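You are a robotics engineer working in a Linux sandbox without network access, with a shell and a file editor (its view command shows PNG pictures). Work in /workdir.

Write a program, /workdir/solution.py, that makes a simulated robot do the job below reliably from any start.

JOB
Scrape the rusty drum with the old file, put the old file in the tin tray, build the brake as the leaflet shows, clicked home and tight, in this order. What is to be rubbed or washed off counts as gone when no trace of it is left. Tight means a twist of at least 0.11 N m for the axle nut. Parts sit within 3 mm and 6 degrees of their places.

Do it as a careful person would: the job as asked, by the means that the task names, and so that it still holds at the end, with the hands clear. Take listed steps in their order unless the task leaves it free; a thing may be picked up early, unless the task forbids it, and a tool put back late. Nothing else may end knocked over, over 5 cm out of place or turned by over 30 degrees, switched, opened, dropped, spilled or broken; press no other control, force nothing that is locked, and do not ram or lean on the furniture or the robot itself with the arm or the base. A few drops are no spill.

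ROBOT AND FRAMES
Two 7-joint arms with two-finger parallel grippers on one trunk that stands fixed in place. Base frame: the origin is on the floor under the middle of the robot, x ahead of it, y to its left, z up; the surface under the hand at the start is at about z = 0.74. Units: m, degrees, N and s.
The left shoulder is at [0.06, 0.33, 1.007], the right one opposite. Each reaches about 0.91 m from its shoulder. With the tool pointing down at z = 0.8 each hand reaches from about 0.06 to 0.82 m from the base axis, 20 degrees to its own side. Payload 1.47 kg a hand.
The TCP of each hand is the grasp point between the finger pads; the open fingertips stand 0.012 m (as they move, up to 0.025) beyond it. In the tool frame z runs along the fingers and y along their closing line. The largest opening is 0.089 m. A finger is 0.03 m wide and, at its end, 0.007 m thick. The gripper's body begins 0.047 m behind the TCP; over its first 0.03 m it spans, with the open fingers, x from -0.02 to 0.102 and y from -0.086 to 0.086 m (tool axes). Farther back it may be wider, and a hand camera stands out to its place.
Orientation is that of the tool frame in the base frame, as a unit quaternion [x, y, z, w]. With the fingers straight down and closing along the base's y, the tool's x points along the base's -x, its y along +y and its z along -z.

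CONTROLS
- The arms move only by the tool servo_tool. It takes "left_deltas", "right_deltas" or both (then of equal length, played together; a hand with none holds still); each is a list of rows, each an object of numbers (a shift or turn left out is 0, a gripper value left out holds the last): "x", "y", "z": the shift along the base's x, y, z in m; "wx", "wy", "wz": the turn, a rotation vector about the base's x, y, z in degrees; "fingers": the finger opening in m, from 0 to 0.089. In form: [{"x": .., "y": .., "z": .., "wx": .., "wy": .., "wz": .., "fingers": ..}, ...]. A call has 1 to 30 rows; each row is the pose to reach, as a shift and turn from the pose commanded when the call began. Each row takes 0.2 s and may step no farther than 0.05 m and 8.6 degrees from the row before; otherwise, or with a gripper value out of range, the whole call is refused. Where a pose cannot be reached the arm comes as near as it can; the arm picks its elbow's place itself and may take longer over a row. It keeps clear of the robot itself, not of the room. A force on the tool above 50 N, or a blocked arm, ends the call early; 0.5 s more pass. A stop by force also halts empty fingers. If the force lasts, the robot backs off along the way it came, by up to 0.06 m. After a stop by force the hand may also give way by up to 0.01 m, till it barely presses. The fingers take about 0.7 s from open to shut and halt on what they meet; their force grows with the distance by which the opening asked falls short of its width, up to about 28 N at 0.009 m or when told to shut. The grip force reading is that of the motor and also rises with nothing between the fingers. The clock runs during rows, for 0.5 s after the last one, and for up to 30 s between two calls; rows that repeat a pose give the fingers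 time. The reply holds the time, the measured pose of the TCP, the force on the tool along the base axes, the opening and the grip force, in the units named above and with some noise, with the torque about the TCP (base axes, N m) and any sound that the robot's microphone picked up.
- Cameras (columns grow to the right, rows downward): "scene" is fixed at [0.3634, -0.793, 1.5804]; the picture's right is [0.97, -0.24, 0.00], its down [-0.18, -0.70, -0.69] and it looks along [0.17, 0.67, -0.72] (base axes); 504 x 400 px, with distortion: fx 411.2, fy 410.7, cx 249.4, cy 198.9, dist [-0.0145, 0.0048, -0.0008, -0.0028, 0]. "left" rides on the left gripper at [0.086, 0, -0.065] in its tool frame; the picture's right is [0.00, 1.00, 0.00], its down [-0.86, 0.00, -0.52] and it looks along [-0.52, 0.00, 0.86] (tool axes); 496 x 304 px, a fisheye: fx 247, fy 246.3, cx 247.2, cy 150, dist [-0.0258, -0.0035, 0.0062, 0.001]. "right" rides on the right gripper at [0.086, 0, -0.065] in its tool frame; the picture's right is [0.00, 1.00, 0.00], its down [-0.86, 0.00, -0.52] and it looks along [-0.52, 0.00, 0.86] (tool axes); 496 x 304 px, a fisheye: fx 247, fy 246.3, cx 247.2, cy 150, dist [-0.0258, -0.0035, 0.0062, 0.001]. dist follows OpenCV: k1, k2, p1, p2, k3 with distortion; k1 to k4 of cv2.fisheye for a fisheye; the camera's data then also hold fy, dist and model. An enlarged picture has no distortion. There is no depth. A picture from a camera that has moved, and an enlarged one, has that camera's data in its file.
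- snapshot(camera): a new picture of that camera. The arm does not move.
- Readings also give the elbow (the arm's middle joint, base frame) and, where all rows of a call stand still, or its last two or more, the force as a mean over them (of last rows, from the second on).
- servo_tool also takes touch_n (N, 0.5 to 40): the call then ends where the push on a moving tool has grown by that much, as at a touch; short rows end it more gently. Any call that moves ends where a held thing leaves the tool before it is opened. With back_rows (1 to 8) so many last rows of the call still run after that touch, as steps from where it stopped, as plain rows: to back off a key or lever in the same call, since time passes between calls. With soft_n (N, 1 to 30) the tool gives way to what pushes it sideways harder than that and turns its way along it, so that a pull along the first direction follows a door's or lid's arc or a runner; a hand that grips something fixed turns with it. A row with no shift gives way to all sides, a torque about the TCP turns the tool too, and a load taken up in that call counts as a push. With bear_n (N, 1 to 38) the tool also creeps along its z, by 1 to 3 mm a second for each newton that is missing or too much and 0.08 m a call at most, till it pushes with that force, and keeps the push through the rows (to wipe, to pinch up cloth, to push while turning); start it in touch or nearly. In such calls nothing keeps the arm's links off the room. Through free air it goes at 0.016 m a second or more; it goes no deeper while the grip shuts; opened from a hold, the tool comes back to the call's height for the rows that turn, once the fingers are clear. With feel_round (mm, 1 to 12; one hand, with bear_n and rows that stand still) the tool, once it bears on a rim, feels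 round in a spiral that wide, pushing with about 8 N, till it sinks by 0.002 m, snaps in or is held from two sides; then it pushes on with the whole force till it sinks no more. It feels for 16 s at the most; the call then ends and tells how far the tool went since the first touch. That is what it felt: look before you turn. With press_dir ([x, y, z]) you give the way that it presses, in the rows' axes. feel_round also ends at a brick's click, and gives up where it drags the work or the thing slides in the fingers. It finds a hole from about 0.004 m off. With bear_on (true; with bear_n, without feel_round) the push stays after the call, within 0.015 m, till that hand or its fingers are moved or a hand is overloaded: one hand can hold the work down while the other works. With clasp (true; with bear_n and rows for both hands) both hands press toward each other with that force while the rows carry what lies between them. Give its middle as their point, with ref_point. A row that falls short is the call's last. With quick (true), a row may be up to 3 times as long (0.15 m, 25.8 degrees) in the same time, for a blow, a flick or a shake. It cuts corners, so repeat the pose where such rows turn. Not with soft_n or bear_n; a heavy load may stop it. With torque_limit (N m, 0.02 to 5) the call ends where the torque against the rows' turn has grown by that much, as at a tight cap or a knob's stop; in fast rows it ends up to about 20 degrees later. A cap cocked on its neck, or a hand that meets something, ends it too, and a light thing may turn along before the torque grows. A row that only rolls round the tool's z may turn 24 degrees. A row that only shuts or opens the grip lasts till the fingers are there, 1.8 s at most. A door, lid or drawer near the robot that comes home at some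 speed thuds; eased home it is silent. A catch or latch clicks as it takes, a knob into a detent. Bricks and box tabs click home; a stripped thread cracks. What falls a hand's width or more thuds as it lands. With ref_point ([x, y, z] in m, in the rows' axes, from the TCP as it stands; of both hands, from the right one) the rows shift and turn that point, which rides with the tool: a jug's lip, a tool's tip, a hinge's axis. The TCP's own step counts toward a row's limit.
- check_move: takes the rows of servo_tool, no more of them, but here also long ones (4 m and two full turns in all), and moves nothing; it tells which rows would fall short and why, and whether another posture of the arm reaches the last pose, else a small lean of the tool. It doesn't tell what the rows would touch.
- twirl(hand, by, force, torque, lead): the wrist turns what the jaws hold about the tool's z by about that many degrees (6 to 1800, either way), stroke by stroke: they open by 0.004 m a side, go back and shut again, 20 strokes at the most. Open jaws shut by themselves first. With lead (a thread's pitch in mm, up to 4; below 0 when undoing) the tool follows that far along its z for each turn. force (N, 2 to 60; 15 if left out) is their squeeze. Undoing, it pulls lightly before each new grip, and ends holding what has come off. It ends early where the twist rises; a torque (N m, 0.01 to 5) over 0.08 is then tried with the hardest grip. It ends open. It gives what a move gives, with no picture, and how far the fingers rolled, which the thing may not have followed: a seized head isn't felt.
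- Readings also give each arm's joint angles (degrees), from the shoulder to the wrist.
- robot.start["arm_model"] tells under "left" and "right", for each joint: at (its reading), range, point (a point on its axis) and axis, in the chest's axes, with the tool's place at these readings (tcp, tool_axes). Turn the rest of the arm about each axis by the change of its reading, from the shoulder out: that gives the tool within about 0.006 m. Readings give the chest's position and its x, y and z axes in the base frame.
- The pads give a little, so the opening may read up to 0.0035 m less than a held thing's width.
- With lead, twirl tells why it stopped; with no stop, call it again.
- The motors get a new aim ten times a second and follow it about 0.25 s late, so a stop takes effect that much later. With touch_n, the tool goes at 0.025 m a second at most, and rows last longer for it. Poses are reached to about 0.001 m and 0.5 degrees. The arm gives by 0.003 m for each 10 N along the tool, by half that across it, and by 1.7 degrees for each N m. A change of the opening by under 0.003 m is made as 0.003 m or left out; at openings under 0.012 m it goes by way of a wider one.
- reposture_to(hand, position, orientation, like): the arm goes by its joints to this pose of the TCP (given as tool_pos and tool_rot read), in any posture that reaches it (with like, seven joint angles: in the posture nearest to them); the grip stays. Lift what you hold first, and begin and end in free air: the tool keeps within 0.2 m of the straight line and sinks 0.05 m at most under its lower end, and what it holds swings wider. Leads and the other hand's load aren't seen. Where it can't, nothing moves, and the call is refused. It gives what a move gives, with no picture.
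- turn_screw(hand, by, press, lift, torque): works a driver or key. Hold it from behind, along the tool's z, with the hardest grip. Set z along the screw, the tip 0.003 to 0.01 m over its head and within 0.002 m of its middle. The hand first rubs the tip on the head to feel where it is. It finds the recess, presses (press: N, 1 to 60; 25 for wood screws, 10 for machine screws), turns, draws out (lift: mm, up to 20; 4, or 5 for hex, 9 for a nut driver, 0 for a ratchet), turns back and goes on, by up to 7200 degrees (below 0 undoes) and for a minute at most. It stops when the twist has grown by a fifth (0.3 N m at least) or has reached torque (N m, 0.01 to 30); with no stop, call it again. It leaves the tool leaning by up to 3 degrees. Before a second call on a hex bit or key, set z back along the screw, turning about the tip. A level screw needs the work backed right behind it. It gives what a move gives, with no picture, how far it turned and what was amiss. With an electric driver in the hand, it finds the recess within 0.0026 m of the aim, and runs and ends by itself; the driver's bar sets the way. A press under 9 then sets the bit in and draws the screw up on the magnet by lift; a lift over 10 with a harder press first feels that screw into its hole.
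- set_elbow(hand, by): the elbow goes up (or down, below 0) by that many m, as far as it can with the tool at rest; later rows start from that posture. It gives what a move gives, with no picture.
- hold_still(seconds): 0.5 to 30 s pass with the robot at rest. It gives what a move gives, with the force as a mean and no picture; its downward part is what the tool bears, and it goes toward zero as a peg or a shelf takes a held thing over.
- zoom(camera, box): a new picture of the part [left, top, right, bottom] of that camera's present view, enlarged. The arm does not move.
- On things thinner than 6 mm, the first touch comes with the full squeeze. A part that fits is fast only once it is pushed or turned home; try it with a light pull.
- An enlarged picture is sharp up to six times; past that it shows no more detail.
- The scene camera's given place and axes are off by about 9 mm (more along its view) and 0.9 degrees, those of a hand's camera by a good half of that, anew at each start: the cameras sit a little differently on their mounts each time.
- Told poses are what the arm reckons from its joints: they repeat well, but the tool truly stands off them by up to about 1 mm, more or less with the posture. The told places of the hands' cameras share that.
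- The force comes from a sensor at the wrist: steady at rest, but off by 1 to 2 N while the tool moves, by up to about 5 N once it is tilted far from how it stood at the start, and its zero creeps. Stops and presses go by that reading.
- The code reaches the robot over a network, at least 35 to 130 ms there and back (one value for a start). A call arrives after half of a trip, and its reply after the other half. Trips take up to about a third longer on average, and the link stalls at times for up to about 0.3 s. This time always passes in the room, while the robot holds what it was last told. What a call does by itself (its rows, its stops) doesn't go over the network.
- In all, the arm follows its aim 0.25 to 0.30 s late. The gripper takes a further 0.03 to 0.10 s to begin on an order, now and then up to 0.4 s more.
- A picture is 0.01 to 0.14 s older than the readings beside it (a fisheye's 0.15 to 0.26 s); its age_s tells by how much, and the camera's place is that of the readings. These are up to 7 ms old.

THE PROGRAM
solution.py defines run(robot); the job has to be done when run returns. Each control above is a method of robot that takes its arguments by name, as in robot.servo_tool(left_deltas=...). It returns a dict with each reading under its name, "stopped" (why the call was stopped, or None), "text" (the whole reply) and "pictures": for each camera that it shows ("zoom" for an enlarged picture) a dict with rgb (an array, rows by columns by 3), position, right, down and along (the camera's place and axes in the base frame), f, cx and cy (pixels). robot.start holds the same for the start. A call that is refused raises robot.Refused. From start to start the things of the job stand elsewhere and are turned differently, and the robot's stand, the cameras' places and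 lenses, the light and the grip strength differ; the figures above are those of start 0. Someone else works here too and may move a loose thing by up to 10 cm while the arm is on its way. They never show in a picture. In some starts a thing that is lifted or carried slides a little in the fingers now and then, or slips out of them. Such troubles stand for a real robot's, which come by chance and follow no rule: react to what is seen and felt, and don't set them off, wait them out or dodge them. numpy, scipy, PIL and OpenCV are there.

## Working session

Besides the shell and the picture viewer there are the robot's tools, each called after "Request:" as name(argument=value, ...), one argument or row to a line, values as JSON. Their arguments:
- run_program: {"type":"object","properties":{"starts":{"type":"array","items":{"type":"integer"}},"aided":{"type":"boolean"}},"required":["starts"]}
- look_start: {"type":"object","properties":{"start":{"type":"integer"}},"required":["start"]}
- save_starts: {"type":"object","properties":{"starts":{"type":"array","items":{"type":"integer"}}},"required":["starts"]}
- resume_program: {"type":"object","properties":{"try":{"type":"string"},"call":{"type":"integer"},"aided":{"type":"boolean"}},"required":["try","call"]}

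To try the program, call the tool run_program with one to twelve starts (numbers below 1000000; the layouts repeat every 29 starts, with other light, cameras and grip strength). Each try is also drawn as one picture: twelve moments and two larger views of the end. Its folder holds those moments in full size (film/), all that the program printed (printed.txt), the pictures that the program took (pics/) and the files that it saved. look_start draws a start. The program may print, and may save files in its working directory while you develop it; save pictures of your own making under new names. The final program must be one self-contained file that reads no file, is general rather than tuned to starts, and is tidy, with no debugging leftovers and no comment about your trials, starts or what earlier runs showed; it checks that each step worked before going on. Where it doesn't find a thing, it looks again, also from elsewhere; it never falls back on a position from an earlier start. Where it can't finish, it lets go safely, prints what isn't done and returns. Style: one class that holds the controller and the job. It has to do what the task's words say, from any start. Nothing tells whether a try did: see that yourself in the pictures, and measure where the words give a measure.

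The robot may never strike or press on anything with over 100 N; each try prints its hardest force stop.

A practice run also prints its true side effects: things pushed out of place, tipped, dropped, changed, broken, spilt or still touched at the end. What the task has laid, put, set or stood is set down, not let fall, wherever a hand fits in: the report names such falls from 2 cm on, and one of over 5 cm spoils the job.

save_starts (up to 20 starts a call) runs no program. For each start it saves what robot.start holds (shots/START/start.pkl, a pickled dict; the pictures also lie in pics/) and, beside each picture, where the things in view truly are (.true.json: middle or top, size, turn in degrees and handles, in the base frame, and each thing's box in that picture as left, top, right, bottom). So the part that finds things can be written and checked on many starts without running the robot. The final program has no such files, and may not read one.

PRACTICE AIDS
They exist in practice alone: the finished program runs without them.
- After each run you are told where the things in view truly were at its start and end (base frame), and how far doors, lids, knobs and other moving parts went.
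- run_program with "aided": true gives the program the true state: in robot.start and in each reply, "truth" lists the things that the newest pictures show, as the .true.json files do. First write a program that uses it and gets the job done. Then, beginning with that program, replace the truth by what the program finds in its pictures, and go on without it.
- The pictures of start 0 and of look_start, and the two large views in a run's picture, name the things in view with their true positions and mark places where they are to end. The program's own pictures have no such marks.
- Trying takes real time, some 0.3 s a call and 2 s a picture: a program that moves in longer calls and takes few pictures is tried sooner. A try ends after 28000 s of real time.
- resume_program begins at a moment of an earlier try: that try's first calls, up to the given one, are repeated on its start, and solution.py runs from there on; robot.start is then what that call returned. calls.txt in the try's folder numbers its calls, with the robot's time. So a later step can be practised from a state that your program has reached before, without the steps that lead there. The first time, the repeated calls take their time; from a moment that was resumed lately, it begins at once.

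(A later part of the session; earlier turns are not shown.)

```bash
cd /workdir && cat src/70_brake.py
```

```text
    # ------------------------------------------------------------ building the brake

    def ease(self, hand, tool, free, enough):
        """Works a round part down to this tool pose by twisting it to and fro, for as long as it sinks."""
        last = np.inf
        while enough < (short := (self.tool(hand) - tool)[2, 3]) < last - 1:
            start, last = placed(tool, self.tool(hand)[:3, 3]), short
            twists = [turn(a * Z, apply(start, self.load[hand]["held"][:3, 3])) @ start for a in (4, -4) * 6 + (0,)]
            self.follow({hand: between(self.aim[hand], start) + twists}, bear_n=7, press_dir=[0, 0, -1])
            self.unload(hand, free)

    def approach(self, hand, goal, height):
        """Lowers the load toward its place till it touches; gives the tool's pose at the place and the force in free air."""
        thing = self.load[hand]
        off = (self.tool(hand) @ thing["held"] - goal)[:3, 3]
        if norm(off[:2]) > 3 or off[2] > height - 5:
            self.travel(hand, lifted(goal @ inv(thing["held"]), height + 8))
            self.check_load(hand)
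            self.align(hand, lifted(goal @ inv(thing["held"]), height))
        self.rest()
        tool, free = goal @ inv(thing["held"]), self.force(hand)
        self.move(hand, lifted(tool, -3), touch_n=3)
        return tool, free

    def seat(self, hand, goal, height):
        """Brings the load down onto its place from this height, presses it and lets go; tells whether it went in."""
        thing, clicks = self.load[hand], self.clicks
        (tool, free), enough = self.approach(hand, goal, height), 3 if thing["kind"] in SNAPS else 1.8

        def short():
            return (self.tool(hand) - tool)[2, 3]

        for radius in (0, 2, 3.5):
            if radius and short() > enough:
                self.press(hand, 10, 0.4, short() > 8, feel_round=radius)
            if thing["kind"] in ROUND:
                self.ease(hand, tool, free, enough)
            if not radius:
                self.press(hand, 6, upright=short() > 8)
        seated = short() < enough
        if seated and thing["kind"] in SNAPS:
            self.press(hand, 14)
        pressed = self.clicks
        self.unload(hand, free)
        if not seated and not self.move(hand, lifted(self.tool(hand), height + 10 - short()), 15, touch_n=10):
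            return False
        self.let_go(hand)
        self.rise(hand, max(height, 30) + 10)
        if not seated:
            raise Surprise("the " + thing["kind"] + " is stuck on its way")
        thing.update(pose=goal, doubtful=False, snapped=thing["kind"] in SNAPS and clicks + 1 == pressed == self.clicks)
        return True

    def put_finger(self, thing, point):
        """Sets shut fingertips on a point of a thing; gives the hand and the force that it felt in free air."""
        points, options = self.obstacles(thing), []
        for hand, arm in self.arm.items():
            outward, angles = heading(point - arm["shoulder"]), grid(np.arange(-21, 22, 7), np.arange(-150, 151, 15))
            tools = np.array([placed(turn(tilt * compass(outward - 90)) @ downward(outward + yaw), point)
                              @ shift(0, 0, -fingertip(0)) for tilt, yaw in angles])
            paths, costs = np.stack([lifted(tools, 30), tools], 1), np.abs(angles[:, 0]) / 4 + 10 * np.abs(tools[:, 2, 0])
            options += [(cost, hand, tools[i]) for cost, i in islice(self.easiest(hand, paths, costs, hand_boxes(0), points), 1)]
        if not options:
            raise Trouble("the " + thing["kind"] + " cannot be reached")
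        _, hand, tool = min(options, key=lambda option: option[0])
        self.park(OTHER[hand])
        self.fingers(hand, 0)
        self.travel(hand, lifted(tool, 10))
        self.align(hand, lifted(tool, 10))
        free = self.force(hand)
        self.move(hand, lifted(tool, -3), touch_n=3)
        return hand, free

    def poke(self, thing, goal):
        """Pushes on a part with the fingertips, harder and harder; tells whether that made it snap."""
        top = apply(goal, self.shapes[thing["kind"]]["skin"])[:, 2].max()
        hand, free = self.put_finger(thing, np.r_[goal[:2, 3], top + 1.4])
        clicks = self.clicks
        for force in (8, 20, 30):
            if self.clicks == clicks:
                self.press(hand, force)
        if self.clicks == clicks:
            self.follow({hand: [shift(depth * self.sink(hand)) @ self.aim[hand] for depth in range(1, 7)]}, touch_n=10)
            self.rest()
        pressed = self.clicks
        self.unload(hand, free)
        self.rise(hand, 20)
        return clicks + 1 == pressed == self.clicks

    def retake(self, thing):
        """Shuts a hand on a part where it sits in the brake, without pushing it; gives the hand and the force in free air."""
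        kind, points = thing["kind"], self.obstacles(thing)
        hand, _, grip, tools = min(((hand, *self.cheapest(kind, self.fittings(hand, kind, thing["pose"], points)))
                                    for hand in self.arm), key=lambda option: option[1])
        if grip is None:
            raise Trouble("the " + kind + " cannot be taken where it sits")
        free = self.take(hand, thing, grip, tools[0], 5)
        self.check_hold(hand)
        self.unload(hand, free)
        return hand, free

    def tug(self, thing):
        """Pulls lightly at a part; gives the hand that it came away with, or None if it is fast."""
        hand, free = self.retake(thing)
        clicks = self.clicks
        for _ in range(10):
            self.follow({hand: [shift(-0.5 * self.sink(hand)) @ self.aim[hand]] * 3})
            if (free - self.force(hand))[2] > 3.5 and self.clicks == clicks:
                self.unload(hand, free)
                self.let_go(hand)
                self.rise(hand, 40)
                return None
        self.lift(hand)
        return hand

    def sits(self, thing, goal):
        """Whether a part, as last seen, lies at this goal."""
        middle, spins = self.shapes[thing["kind"]]["middle"], self.grasps(thing["kind"])["spins"]
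        return norm(self.ball(thing)[0] - apply(goal, middle)) < 3.5 \
            and min(norm(twist(goal @ spin, thing["pose"])) for spin in spins) < 13

    def inspect(self, hand, thing):
        """Looks how a part lies that this hand has just let go."""
        pose, borne = self.glance(hand, thing, (1, 1, 1, 1, 1, 1))
        if borne is None or borne > 0.45:
            thing["pose"] = pose
        else:
            self.find_again(thing, 15, 0.55)

    def put_in(self, hand, goal, height):
        """Seats the hand's load and looks how it lies there, unless it was heard to snap."""
        thing = self.load[hand]
        if not any(self.seat(hand, goal, height) for _ in range(2)):
            raise Surprise("the " + thing["kind"] + " does not go in")
        if not thing["snapped"]:
            self.inspect(hand, thing)
        return thing

    def mount_part(self, kind, place, height):
        """Brings a part to its place, unless one has dropped into it, and makes sure that it is home."""
        goal = self.plate @ place
        self.perches = [(kind, lifted(goal, above)) for above in range(0, height + 1, 22)]
        ready = [thing for thing in self.all(kind) if not thing.get("fixed") and not thing.get("doubtful") and self.sits(thing, goal)]
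        thing = ready[0] if ready else self.put_in(*self.fetch(kind, goal), height)
        for _ in range(4):
            if not self.sits(thing, goal):
                break
            if kind not in SNAPS or thing.get("snapped") or self.poke(thing, goal) or not (hand := self.tug(thing)):
                thing.update(pose=goal, fixed=True)
                return
            self.put_in(hand, min(goal @ self.grasps(kind)["spins"], key=lambda pose: norm(twist(pose, thing["pose"]))), height)
            if kind == "retainer" and not thing["snapped"]:
                thing.update(pose=thing["pose"] @ turn(180 * X), doubtful=True)
                thing = self.put_in(*self.fetch(kind, goal), height)
        thing["doubtful"] = True
        self.find_again(thing, 15, 0.55)
        raise Surprise("the " + kind + " is not home")

    def mount_nut(self, place, height):
        """Sets the nut on the thread, unless it is on it already, and turns it till it is tight."""
        (nut,), goal = self.all("nut"), self.plate @ place
        self.perches = [("nut", lifted(goal, above)) for above in (0, 14)]
        off = (nut["pose"] - goal)[:3, 3]
        if norm(off[:2]) < 2.5 and -4 < off[2] < 20 and angle(nut["pose"][:3, 2], Z) < 12:
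            nut["pose"] = frame(Z, nut["pose"][:3, 0], nut["pose"][:3, 3])
            hand, _ = self.retake(nut)
        else:
            hand, spun = self.fetch("nut", goal)
            self.approach(hand, spun, height)
        self.press(hand, 5)
        self.load[hand], nut["pose"] = None, goal
        level, lowest, tight = self.tool(hand)[2, 3] - 2, goal[2, 3] - 3 + fingertip(19), False
        for _ in range(10):
            stopped = self.call("twirl", hand=hand, by=600, force=15, torque=TIGHT, lead=THREAD) or ""
            self.aim[hand], level = self.tool(hand), min(level, self.tool(hand)[2, 3]) - 4 * (self.width(hand) < 25)
            tight = "torque" in stopped and self.width(hand) > 25
            self.fingers(hand, 31)
            if tight or self.tool(hand)[2, 3] < lowest - 2:
                break
            self.align(hand, frame(-Z, self.aim[hand][:3, 0], np.r_[goal[:2, 3], max(level, lowest)]))
        self.rise(hand, 40)
        self.inspect(hand, nut)
        if not tight or norm((nut["pose"] - goal)[:3, 3]) > 3.5:
            raise Surprise("the nut is not tight in its place")
        nut.update(pose=goal, fixed=True)

    def recover(self):
        """Empties the hands after a surprise, but for the file, and looks at everything anew."""
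        self.rest(1)
        for hand, thing in self.load.items():
            self.aim[hand] = self.tool(hand)
            if thing is not None and not self.holds(hand):
                self.load[hand] = None
                self.forget(thing)
            if self.load[hand] is None:
                self.fingers(hand, opened(self.width(hand)))
            if self.above(self.aim[hand], self.bulk(hand)) < 120:
                self.rise(hand, 50)
        for hand, thing in self.load.items():
            if thing is not None and (hand, thing["kind"]) != ("right", "file"):
                self.park(OTHER[hand])
                self.put_aside(hand)
        self.survey()

    def attempt(self, step, *arguments):
        """Does a step; when it goes wrong, looks at everything anew and tries again."""
        for tries in range(6):
            try:
                if tries:
                    self.recover()
                return step(*arguments)
            except (Trouble, self.robot.Refused) as trouble:
                print("Looking again:", trouble)
        raise Trouble("it went wrong too often")

    def do_job(self):
        """Does the steps in their order; where one cannot be done, lets go and tells what is left."""
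        steps = [("finding the things", self.survey), ("scraping the drum", self.scrape_drum),
                 ("putting the file in the tray", self.stow_file), ("turning the drum over", self.turn_drum)]
        special = dict(drum=self.mount_drum, nut=self.mount_nut)
        steps += [("fitting the " + kind, special.get(kind, partial(self.mount_part, kind)), *more) for kind, *more in STEPS]
        try:
            self.find_plate()
            while steps:
                self.attempt(*steps[0][1:])
                steps.pop(0)
            print("Done.")
        except (Trouble, self.robot.Refused) as trouble:
            print("Stopped, because", trouble)
            print("Not done:", ", ".join(step[0] for step in steps))
        for hand in sorted(self.arm, key=lambda hand: self.load[hand] is None):
            with suppress(Trouble, self.robot.Refused):
                if self.load[hand] is not None:
                    self.put_aside(hand)
            with suppress(Trouble, self.robot.Refused):
                self.park(hand)
```

```bash
cd /workdir && cat src/60_handling.py src/58_grasping.py
```

```text
    # ------------------------------------------------------------ handling parts
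    # A grip is the tool's pose in a thing's axes; a load's "held" is its pose in the tool's axes.

    def span(self, thing):
        """Lowest and highest level of a thing."""
        heights = self.skin(thing)[:, 2]
        return heights.min(), heights.max()

    def holds(self, hand):
        grasps = self.grasps(self.load[hand]["kind"])
        return max(grasps["least"] - 5.5, 1.2) < self.width(hand) < grasps["width"] + 2.5

    def check_hold(self, hand):
        if not self.holds(hand):
            raise Surprise("the " + self.load[hand]["kind"] + " is not held")

    def reach(self, hand, tool):
        """Goes the last bit to a grasp, minding touches, and backs off if the fingers meet something early."""
        start = self.tool(hand)
        self.move(hand, tool, touch_n=4)
        if norm((self.tool(hand) - tool)[:3, 3]) > 3.5:
            self.move(hand, start)
            raise Surprise("the fingers met something")

    def close_on(self, hand, thing, grip, tool):
        """Shuts the fingers on a thing that was planned to be taken with this grip and tool pose."""
        self.fingers(hand, 0)
        thing["held"] = shift(apply(inv(self.tool(hand)), tool[:3, 3]) * [1, 0, 1]) @ inv(grip)
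        self.load[hand] = thing

    def let_go(self, hand, spare=5):
        thing, self.load[hand] = self.load[hand], None
        thing["pose"] = self.tool(hand) @ thing["held"]
        self.fingers(hand, opened(self.grasps(thing["kind"])["width"], spare))

    def take(self, hand, thing, grip, tool, spare=9):
        """Shuts the hand on a thing with this grip, after a last look from just above; gives the force felt in free air."""
        width = self.grasps(thing["kind"])["width"]
        height = max(18, self.span(thing)[1] + 8 - apply(tool, corners_of(hand_boxes(width)[:1]))[:, 2].min())
        way = self.way_out(tool, hand_boxes(opened(width, spare)), self.obstacles(thing))
        way = thing["way"] = Z if way is None else way
        self.park(OTHER[hand])
        self.fingers(hand, opened(width, spare))
        self.travel(hand, shift(height * way) @ tool)
        pose, borne = self.glance(hand, thing, (2, 2, 0.3, 0.01, 0.01, 2))
        if borne is not None and borne < 0.5:
            self.forget(thing)
            raise Surprise("the " + thing["kind"] + " is not where it was")
        tool, thing["pose"] = placed(tool, apply(pose @ inv(thing["pose"]), tool[:3, 3])), pose
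        self.align(hand, shift(height * way) @ tool)
        free = self.force(hand)
        self.reach(hand, tool)
        self.close_on(hand, thing, grip, tool)
        return free

    def lift(self, hand):
        self.rise(hand, 30, 15, self.load[hand]["way"], touch_n=10)
        self.check_hold(hand)

    def check_load(self, hand):
        """Looks how the load truly sits between the fingers: about as it was taken, or slid down, or swung."""
        thing, tool, best = self.load[hand], self.tool(hand), 0.45
        thing["pose"], twisted = tool @ thing["held"], 6 * (thing["kind"] == "shoe")
        down = tool[:3, 1] * tool[2, 1] - Z + 0.01 * tool[:3, 2]
        axes = frame(down, np.cross(tool[:3, 1], down), tool[:3, 3])
        for span, swings, limits, enough in (
                (3, (0, 0, 0), (1.5, 0.4, 1, 0.5, 4, 0.5), 0.8), (8, (0, 0, 0), (0.4, 0.4, 6, 0.5, 4, 0.5), 0.5),
                (12, (0, 20, twisted), (8, 0.4, 8, 0.5 + twisted / 2, 15, 0.5 + twisted), 0.5)):
            self.check_hold(hand)
            pose, borne = self.glance(hand, thing, limits, axes, span, swings)
            if borne is not None and borne > best + 0.05:
                best, thing["held"] = borne, inv(self.tool(hand)) @ pose
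            if borne is None or best > enough:
                return

    def set_down(self, hand, release, rest):
        """Lets the load go at this pose, or where it first touches, and looks how it came to rest."""
        thing = self.load[hand]
        self.travel(hand, lifted(release @ inv(thing["held"]), 25))
        self.check_load(hand)
        self.move(hand, lifted(release @ inv(thing["held"]), 8))
        self.move(hand, lifted(release @ inv(thing["held"]), -8), touch_n=2)
        self.let_go(hand, 9)
        self.rise(hand, 45)
        thing.update(pose=rest, doubtful=False)
        self.find_again(thing, 12)

    def stages(self, thing, *hands):
        """Ways to set a part down within reach of these hands: cost, pose at which it is let go, pose in which it comes to rest."""
        tilt, kind = angle(thing["pose"][:3, 2], Z), thing["kind"]
        ways = [(0, 0, 0)]
        if kind == "spring":
            ways = [(12, max(tilt, 90), max(tilt, 90))] + [(13, 30, 90), (14, 0, 90)] * int(tilt < 60)
        elif tilt > 45 and kind == "shoe":
            ways += [(12, 90, 90)]
        elif tilt > 45 and kind != "file":
            ways = [(0, 0, 0), (0.6, 20, 0), (0.6, -20, 0), (7, 90, 90), (7.5, 105, 90), (12, tilt, tilt)]
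            ways += [(1.5, 40, 0), (1.5, -40, 0)] * (kind in ("bearing", "retainer", "nut"))
        spots = self.plate[:3, 3] + grid(np.arange(-230, 151, 10), np.arange(-60, 481, 10), [0])
        spots[:, 2] = self.ground(spots)
        spots = spots[norm((spots - self.plate[:3, 3])[:, :2]) > 150]
        shoulders, others = [self.arm[hand]["shoulder"] for hand in hands], KDTree(self.obstacles(thing)[::2, :2])
        awkward = np.max([((norm((spots - shoulder)[:, :2]) - 510) / 90) ** 2 for shoulder in shoulders], 0)
        inward = heading(shoulders[0] - spots.mean(0))
        for cost, release, rest in ways:
            for yaw in range(0, 360, 45) if kind in LONG else (0, 60, -60):
                poses = [turn((inward + yaw) * Z) @ turn(a * Y) for a in (release, rest)]
                skins = [apply(pose, self.shapes[kind]["skin"]) for pose in poses]
                bases = [np.r_[skin[:, :2].mean(0), skin[:, 2].min()] for skin in skins]
                footprint = np.unique(np.round((skins[1] - bases[1])[:, :2] / 8), axis=0) * 8
                free = others.query(spots[:, None, :2] + footprint, distance_upper_bound=60)[0].min(1).clip(1, 60)
                rating = np.where(free > 11, awkward + 60 / free, np.inf)
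                if np.isfinite(rating.min()):
                    yield (cost + 0.3 * rating.min(),
                           *(shift(spots[rating.argmin()] - base) @ pose for base, pose in zip(bases, poses)))

    def put_aside(self, hand):
        """Sets the load down on a free spot."""
        thing = self.load[hand]
        grasps, points = self.grasps(thing["kind"]), self.obstacles(thing)
        ways = [(cost + 4 * drop, lifted(release @ spin, drop), rest) for cost, release, rest in self.stages(thing, hand)
                for spin in grasps["spins"] for drop in (0, 4, 10)]
        paths = [[lifted(release @ inv(thing["held"]), height) for height in (3, 30)] for _, release, _ in ways]
        best = self.choose("set the " + thing["kind"] + " down", hand, paths, np.array([way[0] for way in ways]),
                           hand_boxes(opened(grasps["width"])), points)
        self.set_down(hand, *ways[best][1:])

    def rough_pinches(self, thing):
        """Ways to get a part between the fingers just anyhow, as (cost, hand, tool pose, width), the easiest first."""
        skin, (centre, _) = self.skin(thing), self.ball(thing)
        end, found = skin[norm((skin - centre)[:, :2]).argmax()] - centre, []
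        level = max(skin[:, 2].min() + 1.5, skin[:, 2].max() - 22)
        for along, yaw, pitch in grid((0, 0.7, -0.7), np.arange(0, 360, 15), (-20, 0, 20, 35, 50, 58, 66)):
            tips = placed(downward(yaw, pitch), np.r_[(centre + along * end)[:2], level]) @ shift(15 * np.sign(pitch) * X)
            x, y, z = apply(inv(tips), skin).T
            held = y[(np.abs(x) < 14.5) & (z < -0.5) & (z > -40)]
            if len(held) > 5 and (width := np.ptp(held)) < 70:
                tool = tips @ shift(0, held.min() + width / 2, -fingertip(width))
                found += [(strain(arm, tool) + width / 8 + 4 * abs(along) + abs(pitch) / 30, hand, tool, width)
                          for hand, arm in self.arm.items()]
        return sorted((option for option in found if np.isfinite(option[0])), key=lambda option: option[0])

    def drag_paths(self, thing, shunned):
        """The best shifts that give a part more room, bring it within easy reach and take it away from a place."""
        skin, (centre, _), points = self.skin(thing), self.ball(thing), self.obstacles(thing)
        others = KDTree(points[np.abs(points[:, 2] - skin[:, 2].min() - 36) < 35, :2])

        def rating(path):
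            gaps = [others.query(skin[::3, :2] + k * path[:2])[0].min() for k in np.linspace(0, 1, 12)]
            stretch = min(abs(norm((centre + path - arm["shoulder"])[:2]) - 490) for arm in self.arm.values())
            level = np.ptp(self.ground(skin + path)) == 0 and apply(inv(self.plate), centre + path)[0] > BENCH[0, 0] + 50
            return (stretch / 130) ** 2 + 60 / (gaps[-1] + 1) - norm(centre + path - shunned) / 25 \
                + 30 * (min(gaps) < min(gaps[0] - 1, 4)) + 60 * (not level)

        return sorted((length * compass(bearing) for length, bearing in grid((30, 50, 80), np.arange(0, 360, 20))), key=rating)[:10]

    def drag(self, thing, shunned):
        """Pinches a part just anyhow and draws it to a better place; tells whether there was a way to do so."""
        points, paths = self.obstacles(thing), self.drag_paths(thing, shunned)
        for _, hand, tool, width in self.rough_pinches(thing):
            boxes = hand_boxes(round(opened(width)))
            way = self.way_out(tool, boxes, np.vstack([points, self.skin(thing)]))
            for path in paths if way is not None else ():
                if all(self.room(shift(k * path) @ tool, boxes, points, 1) > 0.8 for k in (0.15, 0.3, 0.6, 1)) \
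                        and all(posture(self.arm[hand], shift(more) @ tool) is not None for more in (0 * Z, 30 * way, path)):
                    self.park(OTHER[hand])
                    self.fingers(hand, opened(width))
                    self.travel(hand, shift(25 * way) @ tool)
                    self.reach(hand, tool)
                    self.fingers(hand, 0)
                    self.move(hand, shift(path + 2 * Z) @ tool, 10, touch_n=8)
                    thing["pose"] = shift((self.tool(hand) - tool)[:3, 3] * [1, 1, 0]) @ thing["pose"]
                    self.fingers(hand, opened(width))
                    self.rise(hand, 30, way=way, touch_n=8)
                    self.find_again(thing, 14)
                    return True
        return False

    def make_room(self, thing):
        """Draws a part that has no proper grasp to a better place, or else a neighbour out of its way."""
        centre = self.ball(thing)[0]
        near = sorted(((norm(self.skin(other) - centre).min() * (other is not thing), other) for other in self.things
                       if other["kind"] in STOCK and not other.get("fixed")), key=lambda pair: pair[0])
        if not any(self.drag(other, centre) for distance, other in near if distance < 130):
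            raise Trouble("the " + thing["kind"] + " cannot be reached")

    def meeting(self, grips):
        """Where in the air a part is best passed between hands that hold it with these grips."""
        left, right = grips["left"][:3, 2], grips["right"][:3, 2]
        across = unit(right - left) if norm(right - left) > 0.1 else grips["left"][:3, 0]
        own = inv(frame(across, left + right + 0.01 * grips["left"][:3, 0]))
        poses = np.array([shift(x, y, self.table + 230) @ turn(yaw * Z) @ turn(tilt * Y) @ frame(Y, -Z) @ own
                          for x, y, yaw, tilt in grid(self.plate[0, 3] + [-170, -130], (-60, 0, 60), (-40, -20, 0, 20, 40),
                                                      np.arange(-180, 180, 20))])
        cost = sum(strain(self.arm[hand], poses @ grip) for hand, grip in grips.items())
        for i in np.argsort(cost)[:12]:
            if np.isfinite(cost[i]) and all(posture(self.arm[hand], drawn_back(poses[i] @ grip, back)) is not None
                                            for hand, grip in grips.items() for back in (0, 130)):
                return cost[i], poses[i]
        return np.inf, None

    def ranked(self, kind, end, count=60):
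        """The best grasps under these options, as (cost, grip, tool pose)."""
        grasps, (bound, work_out), found = self.grasps(kind), end, []
        for index in np.argsort(grasps["cost"] + bound)[:min(6 * count, np.isfinite(bound).sum())]:
            cost, tool = work_out(index)
            if tool is not None:
                found.append((cost + grasps["cost"][index], grasps["tool"][index], tool))
        return sorted(found, key=lambda option: option[0])[:count]

    def passing(self, kind, giver, gives, takes):
        """The cheapest pair of ranked grasps that lets the giver pass a part to the other hand, and where."""
        wide, best = opened(self.grasps(kind)["width"]), (np.inf, None, None, None)
        for give, take in sorted(((g, t) for g in gives for t in takes), key=lambda pair: pair[0][0] + pair[1][0]):
            cost = give[0] + take[0]
            if cost + 2.5 > best[0]:
                break
            if all(hands_apart(drawn_back(give[1], one), wide, drawn_back(take[1], other), wide) > 4
                   for one, other in ((0, 0), (0, 20), (20, 0), (0, 50), (50, 0))):
                more, pose = self.meeting({giver: give[1], OTHER[giver]: take[1]})
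                if cost + more < best[0]:
                    best = cost + more, give, take, pose
        return best

    def hand_over(self, giver, grip, pose):
        """Passes the giver's load, held at this pose, to the other hand, which takes it with this grip."""
        taker, thing, tool = OTHER[giver], self.load[giver], pose @ grip
        wide = opened(self.grasps(thing["kind"])["width"])
        self.travel(giver, pose @ inv(thing["held"]))
        self.check_load(giver)
        self.align(giver, pose @ inv(thing["held"]))
        self.fingers(taker, wide)
        self.travel(taker, drawn_back(tool, 130))
        self.check_hold(giver)
        self.align(taker, drawn_back(tool, 40))
        self.reach(taker, tool)
        self.load[giver] = None
        self.close_on(taker, thing, grip, tool)
        self.fingers(giver, wide)
        self.follow({giver: between(self.aim[giver], drawn_back(self.aim[giver], 110), 20)})
        self.park(giver)
        self.check_hold(taker)

    def plans(self, thing, goal):
        """Ways to get a part to its goal: cost, the first hand, its grip and tool pose, and what comes then."""
        kind, points, best = thing["kind"], self.obstacles(thing), np.inf
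        takes = {hand: self.options(hand, kind, thing["pose"], points, True) for hand in self.arm}
        puts = {hand: self.fittings(hand, kind, goal, points) for hand in self.arm}
        hands = [hand for hand in self.arm if np.isfinite(takes[hand][0]).any()]
        last = min(self.arm, key=lambda hand: puts[hand][0].min() + 2 * (hand not in hands))
        for hand in hands if not thing.get("doubtful") else ():
            cost, grip, tools = self.cheapest(kind, takes[hand], puts[hand])
            if grip is not None:
                best = min(best, cost)
                yield cost, hand, grip, tools[0], dict(place=tools[1] @ inv(grip))
        for extra, release, rest, hand in sorted(((*stage, hand) for hand in hands for stage in self.stages(thing, hand, last)),
                                                 key=lambda stage: stage[0]):
            if extra + 3.5 > best:
                break
            cost, grip, tools = self.cheapest(kind, takes[hand], self.options(hand, kind, release, points))
            if grip is not None and 0.3 * cost + extra + 3 < best:
                after = min(self.cheapest(kind, self.options(then, kind, rest, points, True), puts[then])[0] for then in self.arm)
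                best = min(best, cost := 0.3 * cost + extra + 1.5 + min(after, 25))
                yield cost, hand, grip, tools[0], dict(release=tools[1] @ inv(grip), rest=rest)
        for hand in hands if best > 9 and self.shapes[kind]["size"] > 18 else ():
            cost, give, take, pose = self.passing(kind, hand, self.ranked(kind, takes[hand]), self.ranked(kind, puts[OTHER[hand]]))
            if pose is not None:
                yield cost + 2, hand, *give[1:], dict(meeting=pose, grip=take[1], place=take[2] @ inv(take[1]))

    def fetch(self, kind, goal):
        """Gets a loose part into a hand with a grip that suits the goal; gives the hand and the part's pose there."""
        for _ in range(9):
            loose = [thing for thing in self.all(kind) if not thing.get("fixed")]
            astray = [thing for thing in loose if norm((self.ball(thing)[0] - goal[:3, 3])[:2]) < 170
                      and self.span(thing)[1] > self.plate[2, 3]]
            plans = [(thing, *plan) for thing in astray or loose for plan in self.plans(thing, goal)]
            if not plans:
                self.find_again(thing := (astray or loose)[0], 12)
                if not any(self.plans(thing, goal)):
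                    self.make_room(thing)
                continue
            thing, _, hand, grip, tool, then = min(plans, key=lambda plan: plan[1])
            self.take(hand, thing, grip, tool)
            self.lift(hand)
            if "release" in then:
                self.set_down(hand, **then)
                continue
            if "meeting" in then:
                self.hand_over(hand, then["grip"], then["meeting"])
                hand = OTHER[hand]
            return hand, then["place"]
        raise Trouble("the " + kind + " could not be taken the right way")
    # ------------------------------------------------------------ choosing grasps

    def way_out(self, tool, boxes, points):
        """How a hand gets free from this pose, for each mm of height: straight up, or else back along its fingers."""
        for way in (Z, tool[:3, 2] / tool[2, 2]):
            if all(self.room(shift(height * way) @ tool, boxes, points, 1) > 0.8 for height in (0.6, 8, 20, 40)):
                return way
        return None

    def options(self, hand, kind, pose, points, taking=False):
        """For a part to be put at this pose, or taken from it: each grasp's least cost, and a function that works one out."""
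        arm, grasps = self.arm[hand], self.grasps(kind)
        tools = (pose @ grasps["spins"])[None] @ grasps["tool"][:, None]
        points = points[norm(points - pose[:3, 3]) < 330]
        wide = opened(grasps["width"], 9 if taking else 5)
        boxes = hand_boxes(wide)
        corners = corners_of(boxes).T + (fingertip(grasps["width"]) - fingertip(wide)) * Z[:, None]
        tips = (tools[..., :3, :3] @ corners[:, :8] + tools[..., :3, 3:]).swapaxes(-1, -2)
        gaps = np.minimum((tips[..., 2] - self.ground(tips)).min(-1),
                          (tools[..., 2, :3] @ corners).min(-1) + tools[..., 2, 3] - self.table)
        costs = np.where((gaps > 0.3) & (angle(tools[..., :3, 2], -Z) < 66),
                         strain(arm, tools) + np.maximum(1.3 - gaps, 0), np.inf)

        @cache
        def work_out(index):
            best = np.inf, None
            for spin in np.argsort(costs[index]):
                tool, cost = tools[index, spin], costs[index, spin]
                if cost >= best[0]:
                    break
                room = self.room(tool, boxes, points, 4, 3)
                cost += 0.12 * max(4 - room, 0) ** 2
                if room < 0.8 or cost >= best[0] or (way := self.way_out(tool, boxes, points)) is None:
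                    continue
                cost += 0 if way is Z else 6 if taking else np.inf
                if cost < best[0] and np.isfinite(strain(arm, shift(25 * way) @ tool)) and posture(arm, tool) is not None:
                    best = cost, tool
            return best

        return costs.min(1), work_out

    def fittings(self, hand, kind, pose, points):
        """The options for a part at its place in the brake."""
        bound, work_out = self.options(hand, kind, pose, points)
        return np.where(self.grasps(kind)["final"], bound, np.inf), work_out

    def cheapest(self, kind, *ends, patience=600):
        """The grasp that suits all these options best: cost, grip and a tool pose for each."""
        own = self.grasps(kind)["cost"]
        least, best = own + sum(bound for bound, _ in ends), (np.inf, None, None)
        for index in np.argsort(least)[:patience]:
            if least[index] >= best[0] - 0.05:
                break
            cost, tools = own[index], []
            for _, work_out in ends:
                if cost < best[0]:
                    more, tool = work_out(index)
                    cost, tools = cost + more, tools + [tool]
            if cost < best[0]:
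                best = cost, self.grasps(kind)["tool"][index], tools
        return best
```

```bash
cd /workdir && cat src/50_robot.py
```

```text
class Trouble(Exception):
    """A step did not work."""


class Surprise(Trouble):
    """Things are not as they were thought to be."""


class BrakeJob:
    """Controller for both arms, and the job."""

    def __init__(self, robot):
        self.robot, self.state = robot, robot.start
        chest = frame(self.state["chest axes"][2], self.state["chest axes"][0],
                      1000 * np.array(self.state["chest position"]))
        self.arm = {hand: make_arm(robot.start["arm_model"][hand], chest) for hand in ("left", "right")}
        self.lens = {hand: robot.start["pictures"][hand] for hand in self.arm}
        self.mount = dict.fromkeys(self.arm, MOUNT)
        self.load = dict.fromkeys(self.arm)
        self.shapes = make_shapes()
        self.grasps = cache(lambda kind: make_grasps(kind, self.shapes[kind]))
        self.bias = {hand: np.zeros(3) for hand in self.arm}
        self.aim = {hand: self.tool(hand) for hand in self.arm}
        self.things, self.plate, self.board, self.table = [], None, None, 740.0
        self.clicks, self.rusty, self.perches = 0, list(SECTORS), []

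    # ------------------------------------------------------------ readings

    def tool(self, hand):
        pose = shift(1000 * np.array(self.state[hand + "_tool_pos"]) + self.bias[hand])
        pose[:3, :3] = Rotation.from_quat(self.state[hand + "_tool_rot"]).as_matrix()
        return pose

    def width(self, hand):
        return 1000 * self.state[hand + "_grip_width"]

    def force(self, hand):
        return np.array(self.state[hand + "_contact_force"])

    def joints(self, hand):
        return np.array(self.state[hand + "_joint angles"])

    def call(self, control, **arguments):
        """Runs a control that gives readings; tells why it stopped, if it did."""
        self.state = getattr(self.robot, control)(**arguments)
        stopped, sounds = self.state["stopped"], self.state["text"].partition("heard:")[2].partition("\n")[0]
        self.clicks += "snap" in sounds or "click" in sounds
        if stopped and "left the tool" in stopped:
            raise Surprise("a thing slipped out of the fingers")
        return stopped

    def rest(self, seconds=0.5):
        self.call("hold_still", seconds=seconds)

    # ------------------------------------------------------------ moving

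    def follow(self, paths, opening=None, **options):
        """Plays a list of poses for each hand in paths, going on from the poses last aimed at."""
        length = max(map(len, paths.values()))
        for first in range(0, length, 30):
            rows = {}
            for hand, path in paths.items():
                aim, rows[hand + "_deltas"] = self.aim[hand], []
                for pose in path[first:first + 30]:
                    row = dict(zip(("x", "y", "z", "wx", "wy", "wz"),
                                   np.r_[(pose - aim)[:3, 3] / 1000, twist(aim, pose)].tolist()))
                    rows[hand + "_deltas"].append(row if opening is None else dict(row, fingers=opening / 1000))
                    self.aim[hand] = pose
            stopped = self.call("servo_tool", **rows, **options)
            if stopped or "bear_n" in options:
                self.aim.update({hand: self.tool(hand) for hand in paths})
            if stopped:
                return stopped
        return None

    def move(self, hand, goal, step=45, opening=None, **options):
        """Straight move of a free hand, measured from where it truly stands."""
        self.aim[hand] = self.tool(hand)
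        return self.follow({hand: between(self.aim[hand], goal, step) + [goal]}, opening, **options)

    def align(self, hand, goal, step=30):
        """Straight move that is repeated till the hand stands exactly."""
        for _ in range(3):
            if self.move(hand, goal, step, **({"touch_n": 12} if step < 10 else {})):
                raise Surprise("the hand met something on its way")
            if norm((self.tool(hand) - goal)[:3, 3]) < 0.3 and norm(twist(self.tool(hand), goal)) < 0.3:
                return

    def rise(self, hand, height, step=20, way=Z, **options):
        return self.follow({hand: between(self.aim[hand], shift(height * way) @ self.aim[hand], step)}, **options)

    def fingers(self, hand, opening):
        return self.follow({hand: [self.aim[hand]]}, opening)

    def sink(self, hand):
        """The way to aim so as to push straight down: it leans toward the shoulder, since the arm gives away from it."""
        return unit(0.23 * unit((self.arm[hand]["shoulder"] - self.tool(hand)[:3, 3]) * [1, 1, 0]) - Z)

    def press(self, hand, force, seconds=1.6, upright=False, **options):
        """Pushes down with this force; what has far to sink is pushed upright."""
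        return self.follow({hand: [self.aim[hand]] * round(seconds / 0.2)}, bear_n=force,
                           press_dir=(-Z if upright else self.sink(hand)).tolist(), **options)

    def unload(self, hand, free):
        """Gives way till the hand feels what it felt in free air."""
        for _ in range(3):
            if norm(push := self.force(hand) - free) < 2:
                return
            self.follow({hand: [shift(push * [0.12, 0.12, 0] - 0.33 * push[2] * self.sink(hand)) @ self.aim[hand]] * 3})

    def ground(self, points):
        """Height of the table, or of the parts board, under each point."""
        height = np.full(points.shape[:-1], self.table)
        if self.board is not None:
            height[(np.abs(apply(inv(self.board), points)[..., :2]) < BOARD[:2] / 2).all(-1)] += BOARD[2]
        return height

    def skin(self, thing):
        """Surface points of a thing."""
        return apply(thing["pose"], self.shapes[thing["kind"]]["skin"])

    def obstacles(self, *but):
        """Surface points of all that is known to stand about."""
        for hand, thing in self.load.items():
            if thing is not None:
                thing["pose"] = self.tool(hand) @ thing["held"]
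        return np.vstack([self.skin(thing) for thing in self.things if not any(thing is other for other in but)])

    def surroundings(self, hand):
        """All that this hand and its load have to keep clear of."""
        other = OTHER[hand]
        return np.vstack([self.obstacles(self.load[hand]), apply(self.tool(other), hand_frame(round(self.width(other))))])

    def room(self, tool, boxes, points, limit=16, grace=0):
        """Free distance round boxes that ride with the tool."""
        corners = apply(tool, corners_of(boxes))
        points = points[points[:, 2] > corners[:, 2].min() - limit]
        return min((corners[:, 2] - self.ground(corners)).min() + grace,
                   box_distance(boxes, apply(inv(tool), points), limit))

    def above(self, tool, boxes):
        """Height of the boxes' lowest corner over the table."""
        return apply(tool, corners_of(boxes))[:, 2].min() - self.table

    def burden(self, hand):
        """The hand's load as boxes."""
        thing = self.load[hand]
        if thing is None:
            return np.zeros((0, 2, 3))
        skin = apply(thing["held"], self.shapes[thing["kind"]]["skin"])
        slices = np.array_split(skin[np.argsort(skin[:, np.ptp(skin, axis=0).argmax()])], 6)
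        return np.array([[piece.min(0), piece.max(0)] for piece in slices])

    def bulk(self, hand):
        """The hand and its load as boxes."""
        return np.concatenate([hand_boxes(round(self.width(hand))), self.burden(hand)])

    def easiest(self, hand, paths, costs, boxes, points, margin=1.2):
        """Those of the paths (rows of tool poses) that are free and in reach, as (cost, index), the easiest first."""
        arm, paths = self.arm[hand], np.array(paths)
        costs = costs + strain(arm, paths).max(1)
        costs[(np.abs(np.diff(wrist_turn(arm, paths))) > 150).any(1)] = np.inf
        for i in np.argsort(costs)[:np.isfinite(costs).sum()]:
            if all(self.room(tool, boxes, points, margin + 1) > margin for tool in paths[i]) \
                    and all(posture(arm, tool) is not None for tool in paths[i]):
                yield costs[i], i

    def choose(self, what, *arguments):
        """Index of the easiest path."""
        for _, index in self.easiest(*arguments):
            return index
        raise Trouble("there is no way to " + what)

    def raised(self, hand, pose, level, free):
        """A pose at least this high, with a free way to the given one, and its joint angles."""
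        rise, inward = max(level - pose[2, 3], 0), unit((self.arm[hand]["shoulder"] - pose[:3, 3]) * [1, 1, 0])
        back = pose[:3, 2] * [1, 1, 0] * rise / min(pose[2, 2], -0.5)
        for aside in (0 * X, 25 * inward, back, 50 * inward, 90 * inward, -50 * inward, -100 * inward)[:7 if rise else 1]:
            above = shift(aside + rise * Z) @ pose
            if (joints := posture(self.arm[hand], above, 6)) is not None and free(between(pose, above, 8)):
                return above, joints
        return None, None

    def swing(self, hand, pose, joints):
        """Goes by the joints to a pose, in about this posture."""
        stopped = self.call("reposture_to", hand=hand, position=((pose[:3, 3] - self.bias[hand]) / 1000).tolist(),
                            orientation=Rotation.from_matrix(pose[:3, :3]).as_quat().tolist(), like=joints.tolist())
        self.aim[hand] = self.tool(hand)
        if stopped:
            raise Surprise("the hand was stopped on its way")

    def travel(self, hand, goal, detour=True):
        """Takes the hand to the goal: straight up, by its joints through free air, and straight down."""
        arm, start, boxes, points = self.arm[hand], self.tool(hand), self.bulk(hand), self.surroundings(hand)
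        tight = min(self.room(pose, boxes, points) for pose in (start, goal))
        tight -= max(1, tight / 3)

        def free(poses):
            return all(self.room(pose, boxes, points) > tight for pose in poses)

        def airy(pose):
            return self.room(pose, boxes, points, MARGIN + 1) > MARGIN and self.above(pose, boxes) > HEADROOM - 5

        if norm(twist(start, goal)) < 12 and norm((goal - start)[:2, 3]) < 15 and free(between(start, goal, 8, 3)):
            return self.align(hand, goal, 45)
        for tight, level in grid(np.unique([tight, min(tight, 0.7)])[::-1], self.table + LEVELS):
            up, begin = (start, self.joints(hand)) if start[2, 3] >= level else self.raised(hand, start, level, free)
            down, end = self.raised(hand, goal, level, free)
            if up is None or down is None:
                continue
            steps = np.linspace(begin, end, 3 + int(np.abs(end - begin) @ [4, 4, 2, 3, 2, 2, 1] / 6))
            if not all(airy(forward(arm, joints)[0]) for joints in steps):
                continue
            if up is not start and self.move(hand, up):
                raise Surprise("the hand was stopped as it rose")
            try:
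                for joints in halts(arm, begin, end)[:-1]:
                    self.swing(hand, forward(arm, joints)[0], joints)
                self.swing(hand, down, end)
            except self.robot.Refused:
                start = self.tool(hand)
                continue
            if level > goal[2, 3] and self.move(hand, goal, 30):
                raise Surprise("the hand was stopped as it came down")
            return None
        if not detour:
            raise Trouble("there is no free way for the " + hand + " hand")
        self.park(hand)
        return self.travel(hand, goal, False)

    def park(self, hand):
        side = np.sign(self.arm[hand]["shoulder"][1])
        home = placed(downward(20 * side), self.arm[hand]["shoulder"] + (280, 150 * side, 60))
        if norm((self.tool(hand) - home)[:3, 3]) > 20:
            self.travel(hand, home, False)

    # ------------------------------------------------------------ looking

    def picture(self, hand, centre, radius):
        """An enlarged view, from where the hand stands, of the ball with this centre and radius."""
        self.rest()
        lens, tool = self.lens[hand], self.tool(hand)
        ray = apply(inv(tool @ self.mount[hand]), centre)
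        middle = np.radians(angle(ray, Z)) * lens["f"] * unit(ray[:2]) + (lens["cx"], lens["cy"])
        half = np.clip(lens["f"] * np.arctan(radius / norm(ray)), 30, 140)
        middle = np.clip(middle, half, np.array(lens["rgb"].shape[1::-1]) - half)
        shot = self.robot.zoom(camera=hand, box=np.r_[middle - half, middle + half].tolist())["pictures"]["zoom"]
        return dict(rgb=shot["rgb"], pose=tool @ self.mount[hand], f=shot["f"], c=np.array([shot["cx"], shot["cy"]]),
                    tool=tool, fingers=hand_boxes(round(self.width(hand)))[:8], hand=hand)

    def viewpoints(self, hand, centre, distance, radius, count, apart, side, clear):
        """Hand poses from which the camera sees a place from about this side, so many degrees apart.

        The line of sight to a small place stays this clear of higher things.
        """
        arm, points, boxes = self.arm[hand], self.surroundings(hand), self.bulk(hand)
        spot = MOUNT[:3, 3] + distance * turn(-np.clip(55 * radius / distance, 17, 30) * Y)[:3, 2]
        outward = heading(centre - arm["shoulder"])
        tools = np.array([placed(downward(outward + yaw, pitch, roll), centre) @ shift(-spot) for yaw, pitch, roll
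                          in grid(np.arange(-135, 136, 45), (-12, 2, 17, 32, 47, 60), (-22, 0, 22))])
        eyes = unit(tools[:, :3] @ MOUNT[:, 3] - centre)
        cost = 0.5 * strain(arm, tools) + (angle(eyes, side) / (0.8 * apart)) ** 2
        if radius < 90:
            aside = points[(points[:, 2] > centre[2] + 25) & (norm(points - centre) < distance)] - centre
            gaps = np.array([norm(np.cross(aside, eye)).min(initial=18) for eye in eyes])
            cost += np.where(gaps < clear, np.inf, 2 * (18 - gaps))
        chosen, last = [], self.tool(hand)
        while len(chosen) < count:
            order = cost + np.array([norm(twist(last, tool)) for tool in tools]) / 250
            for i in np.argsort(order)[:np.isfinite(order).sum()]:
                if self.above(tools[i], boxes) > HEADROOM and self.room(tools[i], boxes, points, MARGIN + 4) > MARGIN + 3 \
                        and posture(arm, tools[i]) is not None:
                    break
                cost[i] = np.inf
            else:
                break
            chosen.append(last := tools[i])
            alike = np.maximum(1 - angle(eyes, eyes[i]) / apart, 0)
            cost += np.where(alike > 0.7, np.inf, 12 * alike ** 2)
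        return chosen

    def views(self, centre, radius, count=2, apart=48, hand=None, side=Z):
        """Views of the ball with this centre and radius, by the given hand or else by the nearer one."""
        eye = centre + side * [400, 400, 0]
        hand = hand or min(self.arm, key=lambda one: norm(self.arm[one]["shoulder"] - eye) + 60 * (one == "right"))
        self.park(OTHER[hand])
        if radius > 90 and self.load[hand] is None and self.width(hand) < WIDE - 3:
            self.fingers(hand, WIDE)
        found, distance = [], np.interp(radius, (70, 115, 250), (165, 250, 440))
        distance = max(distance, 2 * self.burden(hand)[..., 2].max(initial=0))
        for farther, clear in (1, 9), (1.3, 9), (1.7, 9), (1, 0), (1.3, 0), (1.6, 0), (2, 0):
            if len(tools := self.viewpoints(hand, centre, farther * distance, radius, count, apart, side, clear)) == count:
                break
        for tool in tools:
            self.travel(hand, tool)
            found.append(self.picture(hand, centre, radius))
        return found

    def screened(self, views, thing):
        """The views, each knowing which other things may hide this one."""
        centre, radius = self.ball(thing)
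        screens = [(self.shapes[other["kind"]], other["pose"]) for other in self.things
                   if other["kind"] != "board" and not any(other is one for one in (thing, *self.load.values()))
                   and norm(self.ball(other)[0] - centre) < self.ball(other)[1] + radius + 30]
        loads = {hand: self.burden(hand)[:0 if load is thing else None] for hand, load in self.load.items()}
        return [dict(view, screens=screens, fingers=np.concatenate([view["fingers"], loads[view["hand"]]])) for view in views]

    def ball(self, thing):
        """Centre and radius of a ball round the thing."""
        shape = self.shapes[thing["kind"]]
        return apply(thing["pose"], shape["middle"]), shape["size"]

    def glance(self, hand, thing, limits, axes=np.eye(4), span=3, swings=(0, 0, 0)):
        """One look at a thing from where the hand stands: its pose and support, which is None if too little shows.

        It is sought within the span, and within the swings about the axes;
        limits tell how far off it is likely to be along and about these axes.
        """
        shape, pose, (centre, radius) = self.shapes[thing["kind"]], thing["pose"], self.ball(thing)
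        (view,) = self.screened([self.picture(hand, centre, min(radius, 100) + 9 + span)], thing)
        shown = showing(shape, pose, view)
        if len(shown) < 20:
            return pose, None
        slack = max(1, span / 9)
        shifts = grid(*(spaced(-span, span, slack) if limit > 0.45 else [0] for limit in limits[:3])) @ axes[:3, :3].T
        spins = grid(*(np.unique(spaced(-swing, swing, 150 / radius)) for swing in swings)) @ axes[:3, :3].T
        start = search(shape, [turn(spin, axes[:3, 3]) @ pose for spin in spins], shifts, [view], slack, 1, shown)[0]
        axes = placed(axes, centre)
        step = settle(lambda s: [(view, carried(nudged(axes, s) @ inv(axes) @ pose, shown))],
                      np.r_[apply(inv(axes) @ start, shape["middle"]), twist(pose, start) @ axes[:3, :3]], limits,
                      (2, 1.3, 0.9, 0.6, 0.35, 0.2))
        pose = nudged(axes, step) @ inv(axes) @ pose
        return pose, support(view, carried(pose, shown)).mean()
```

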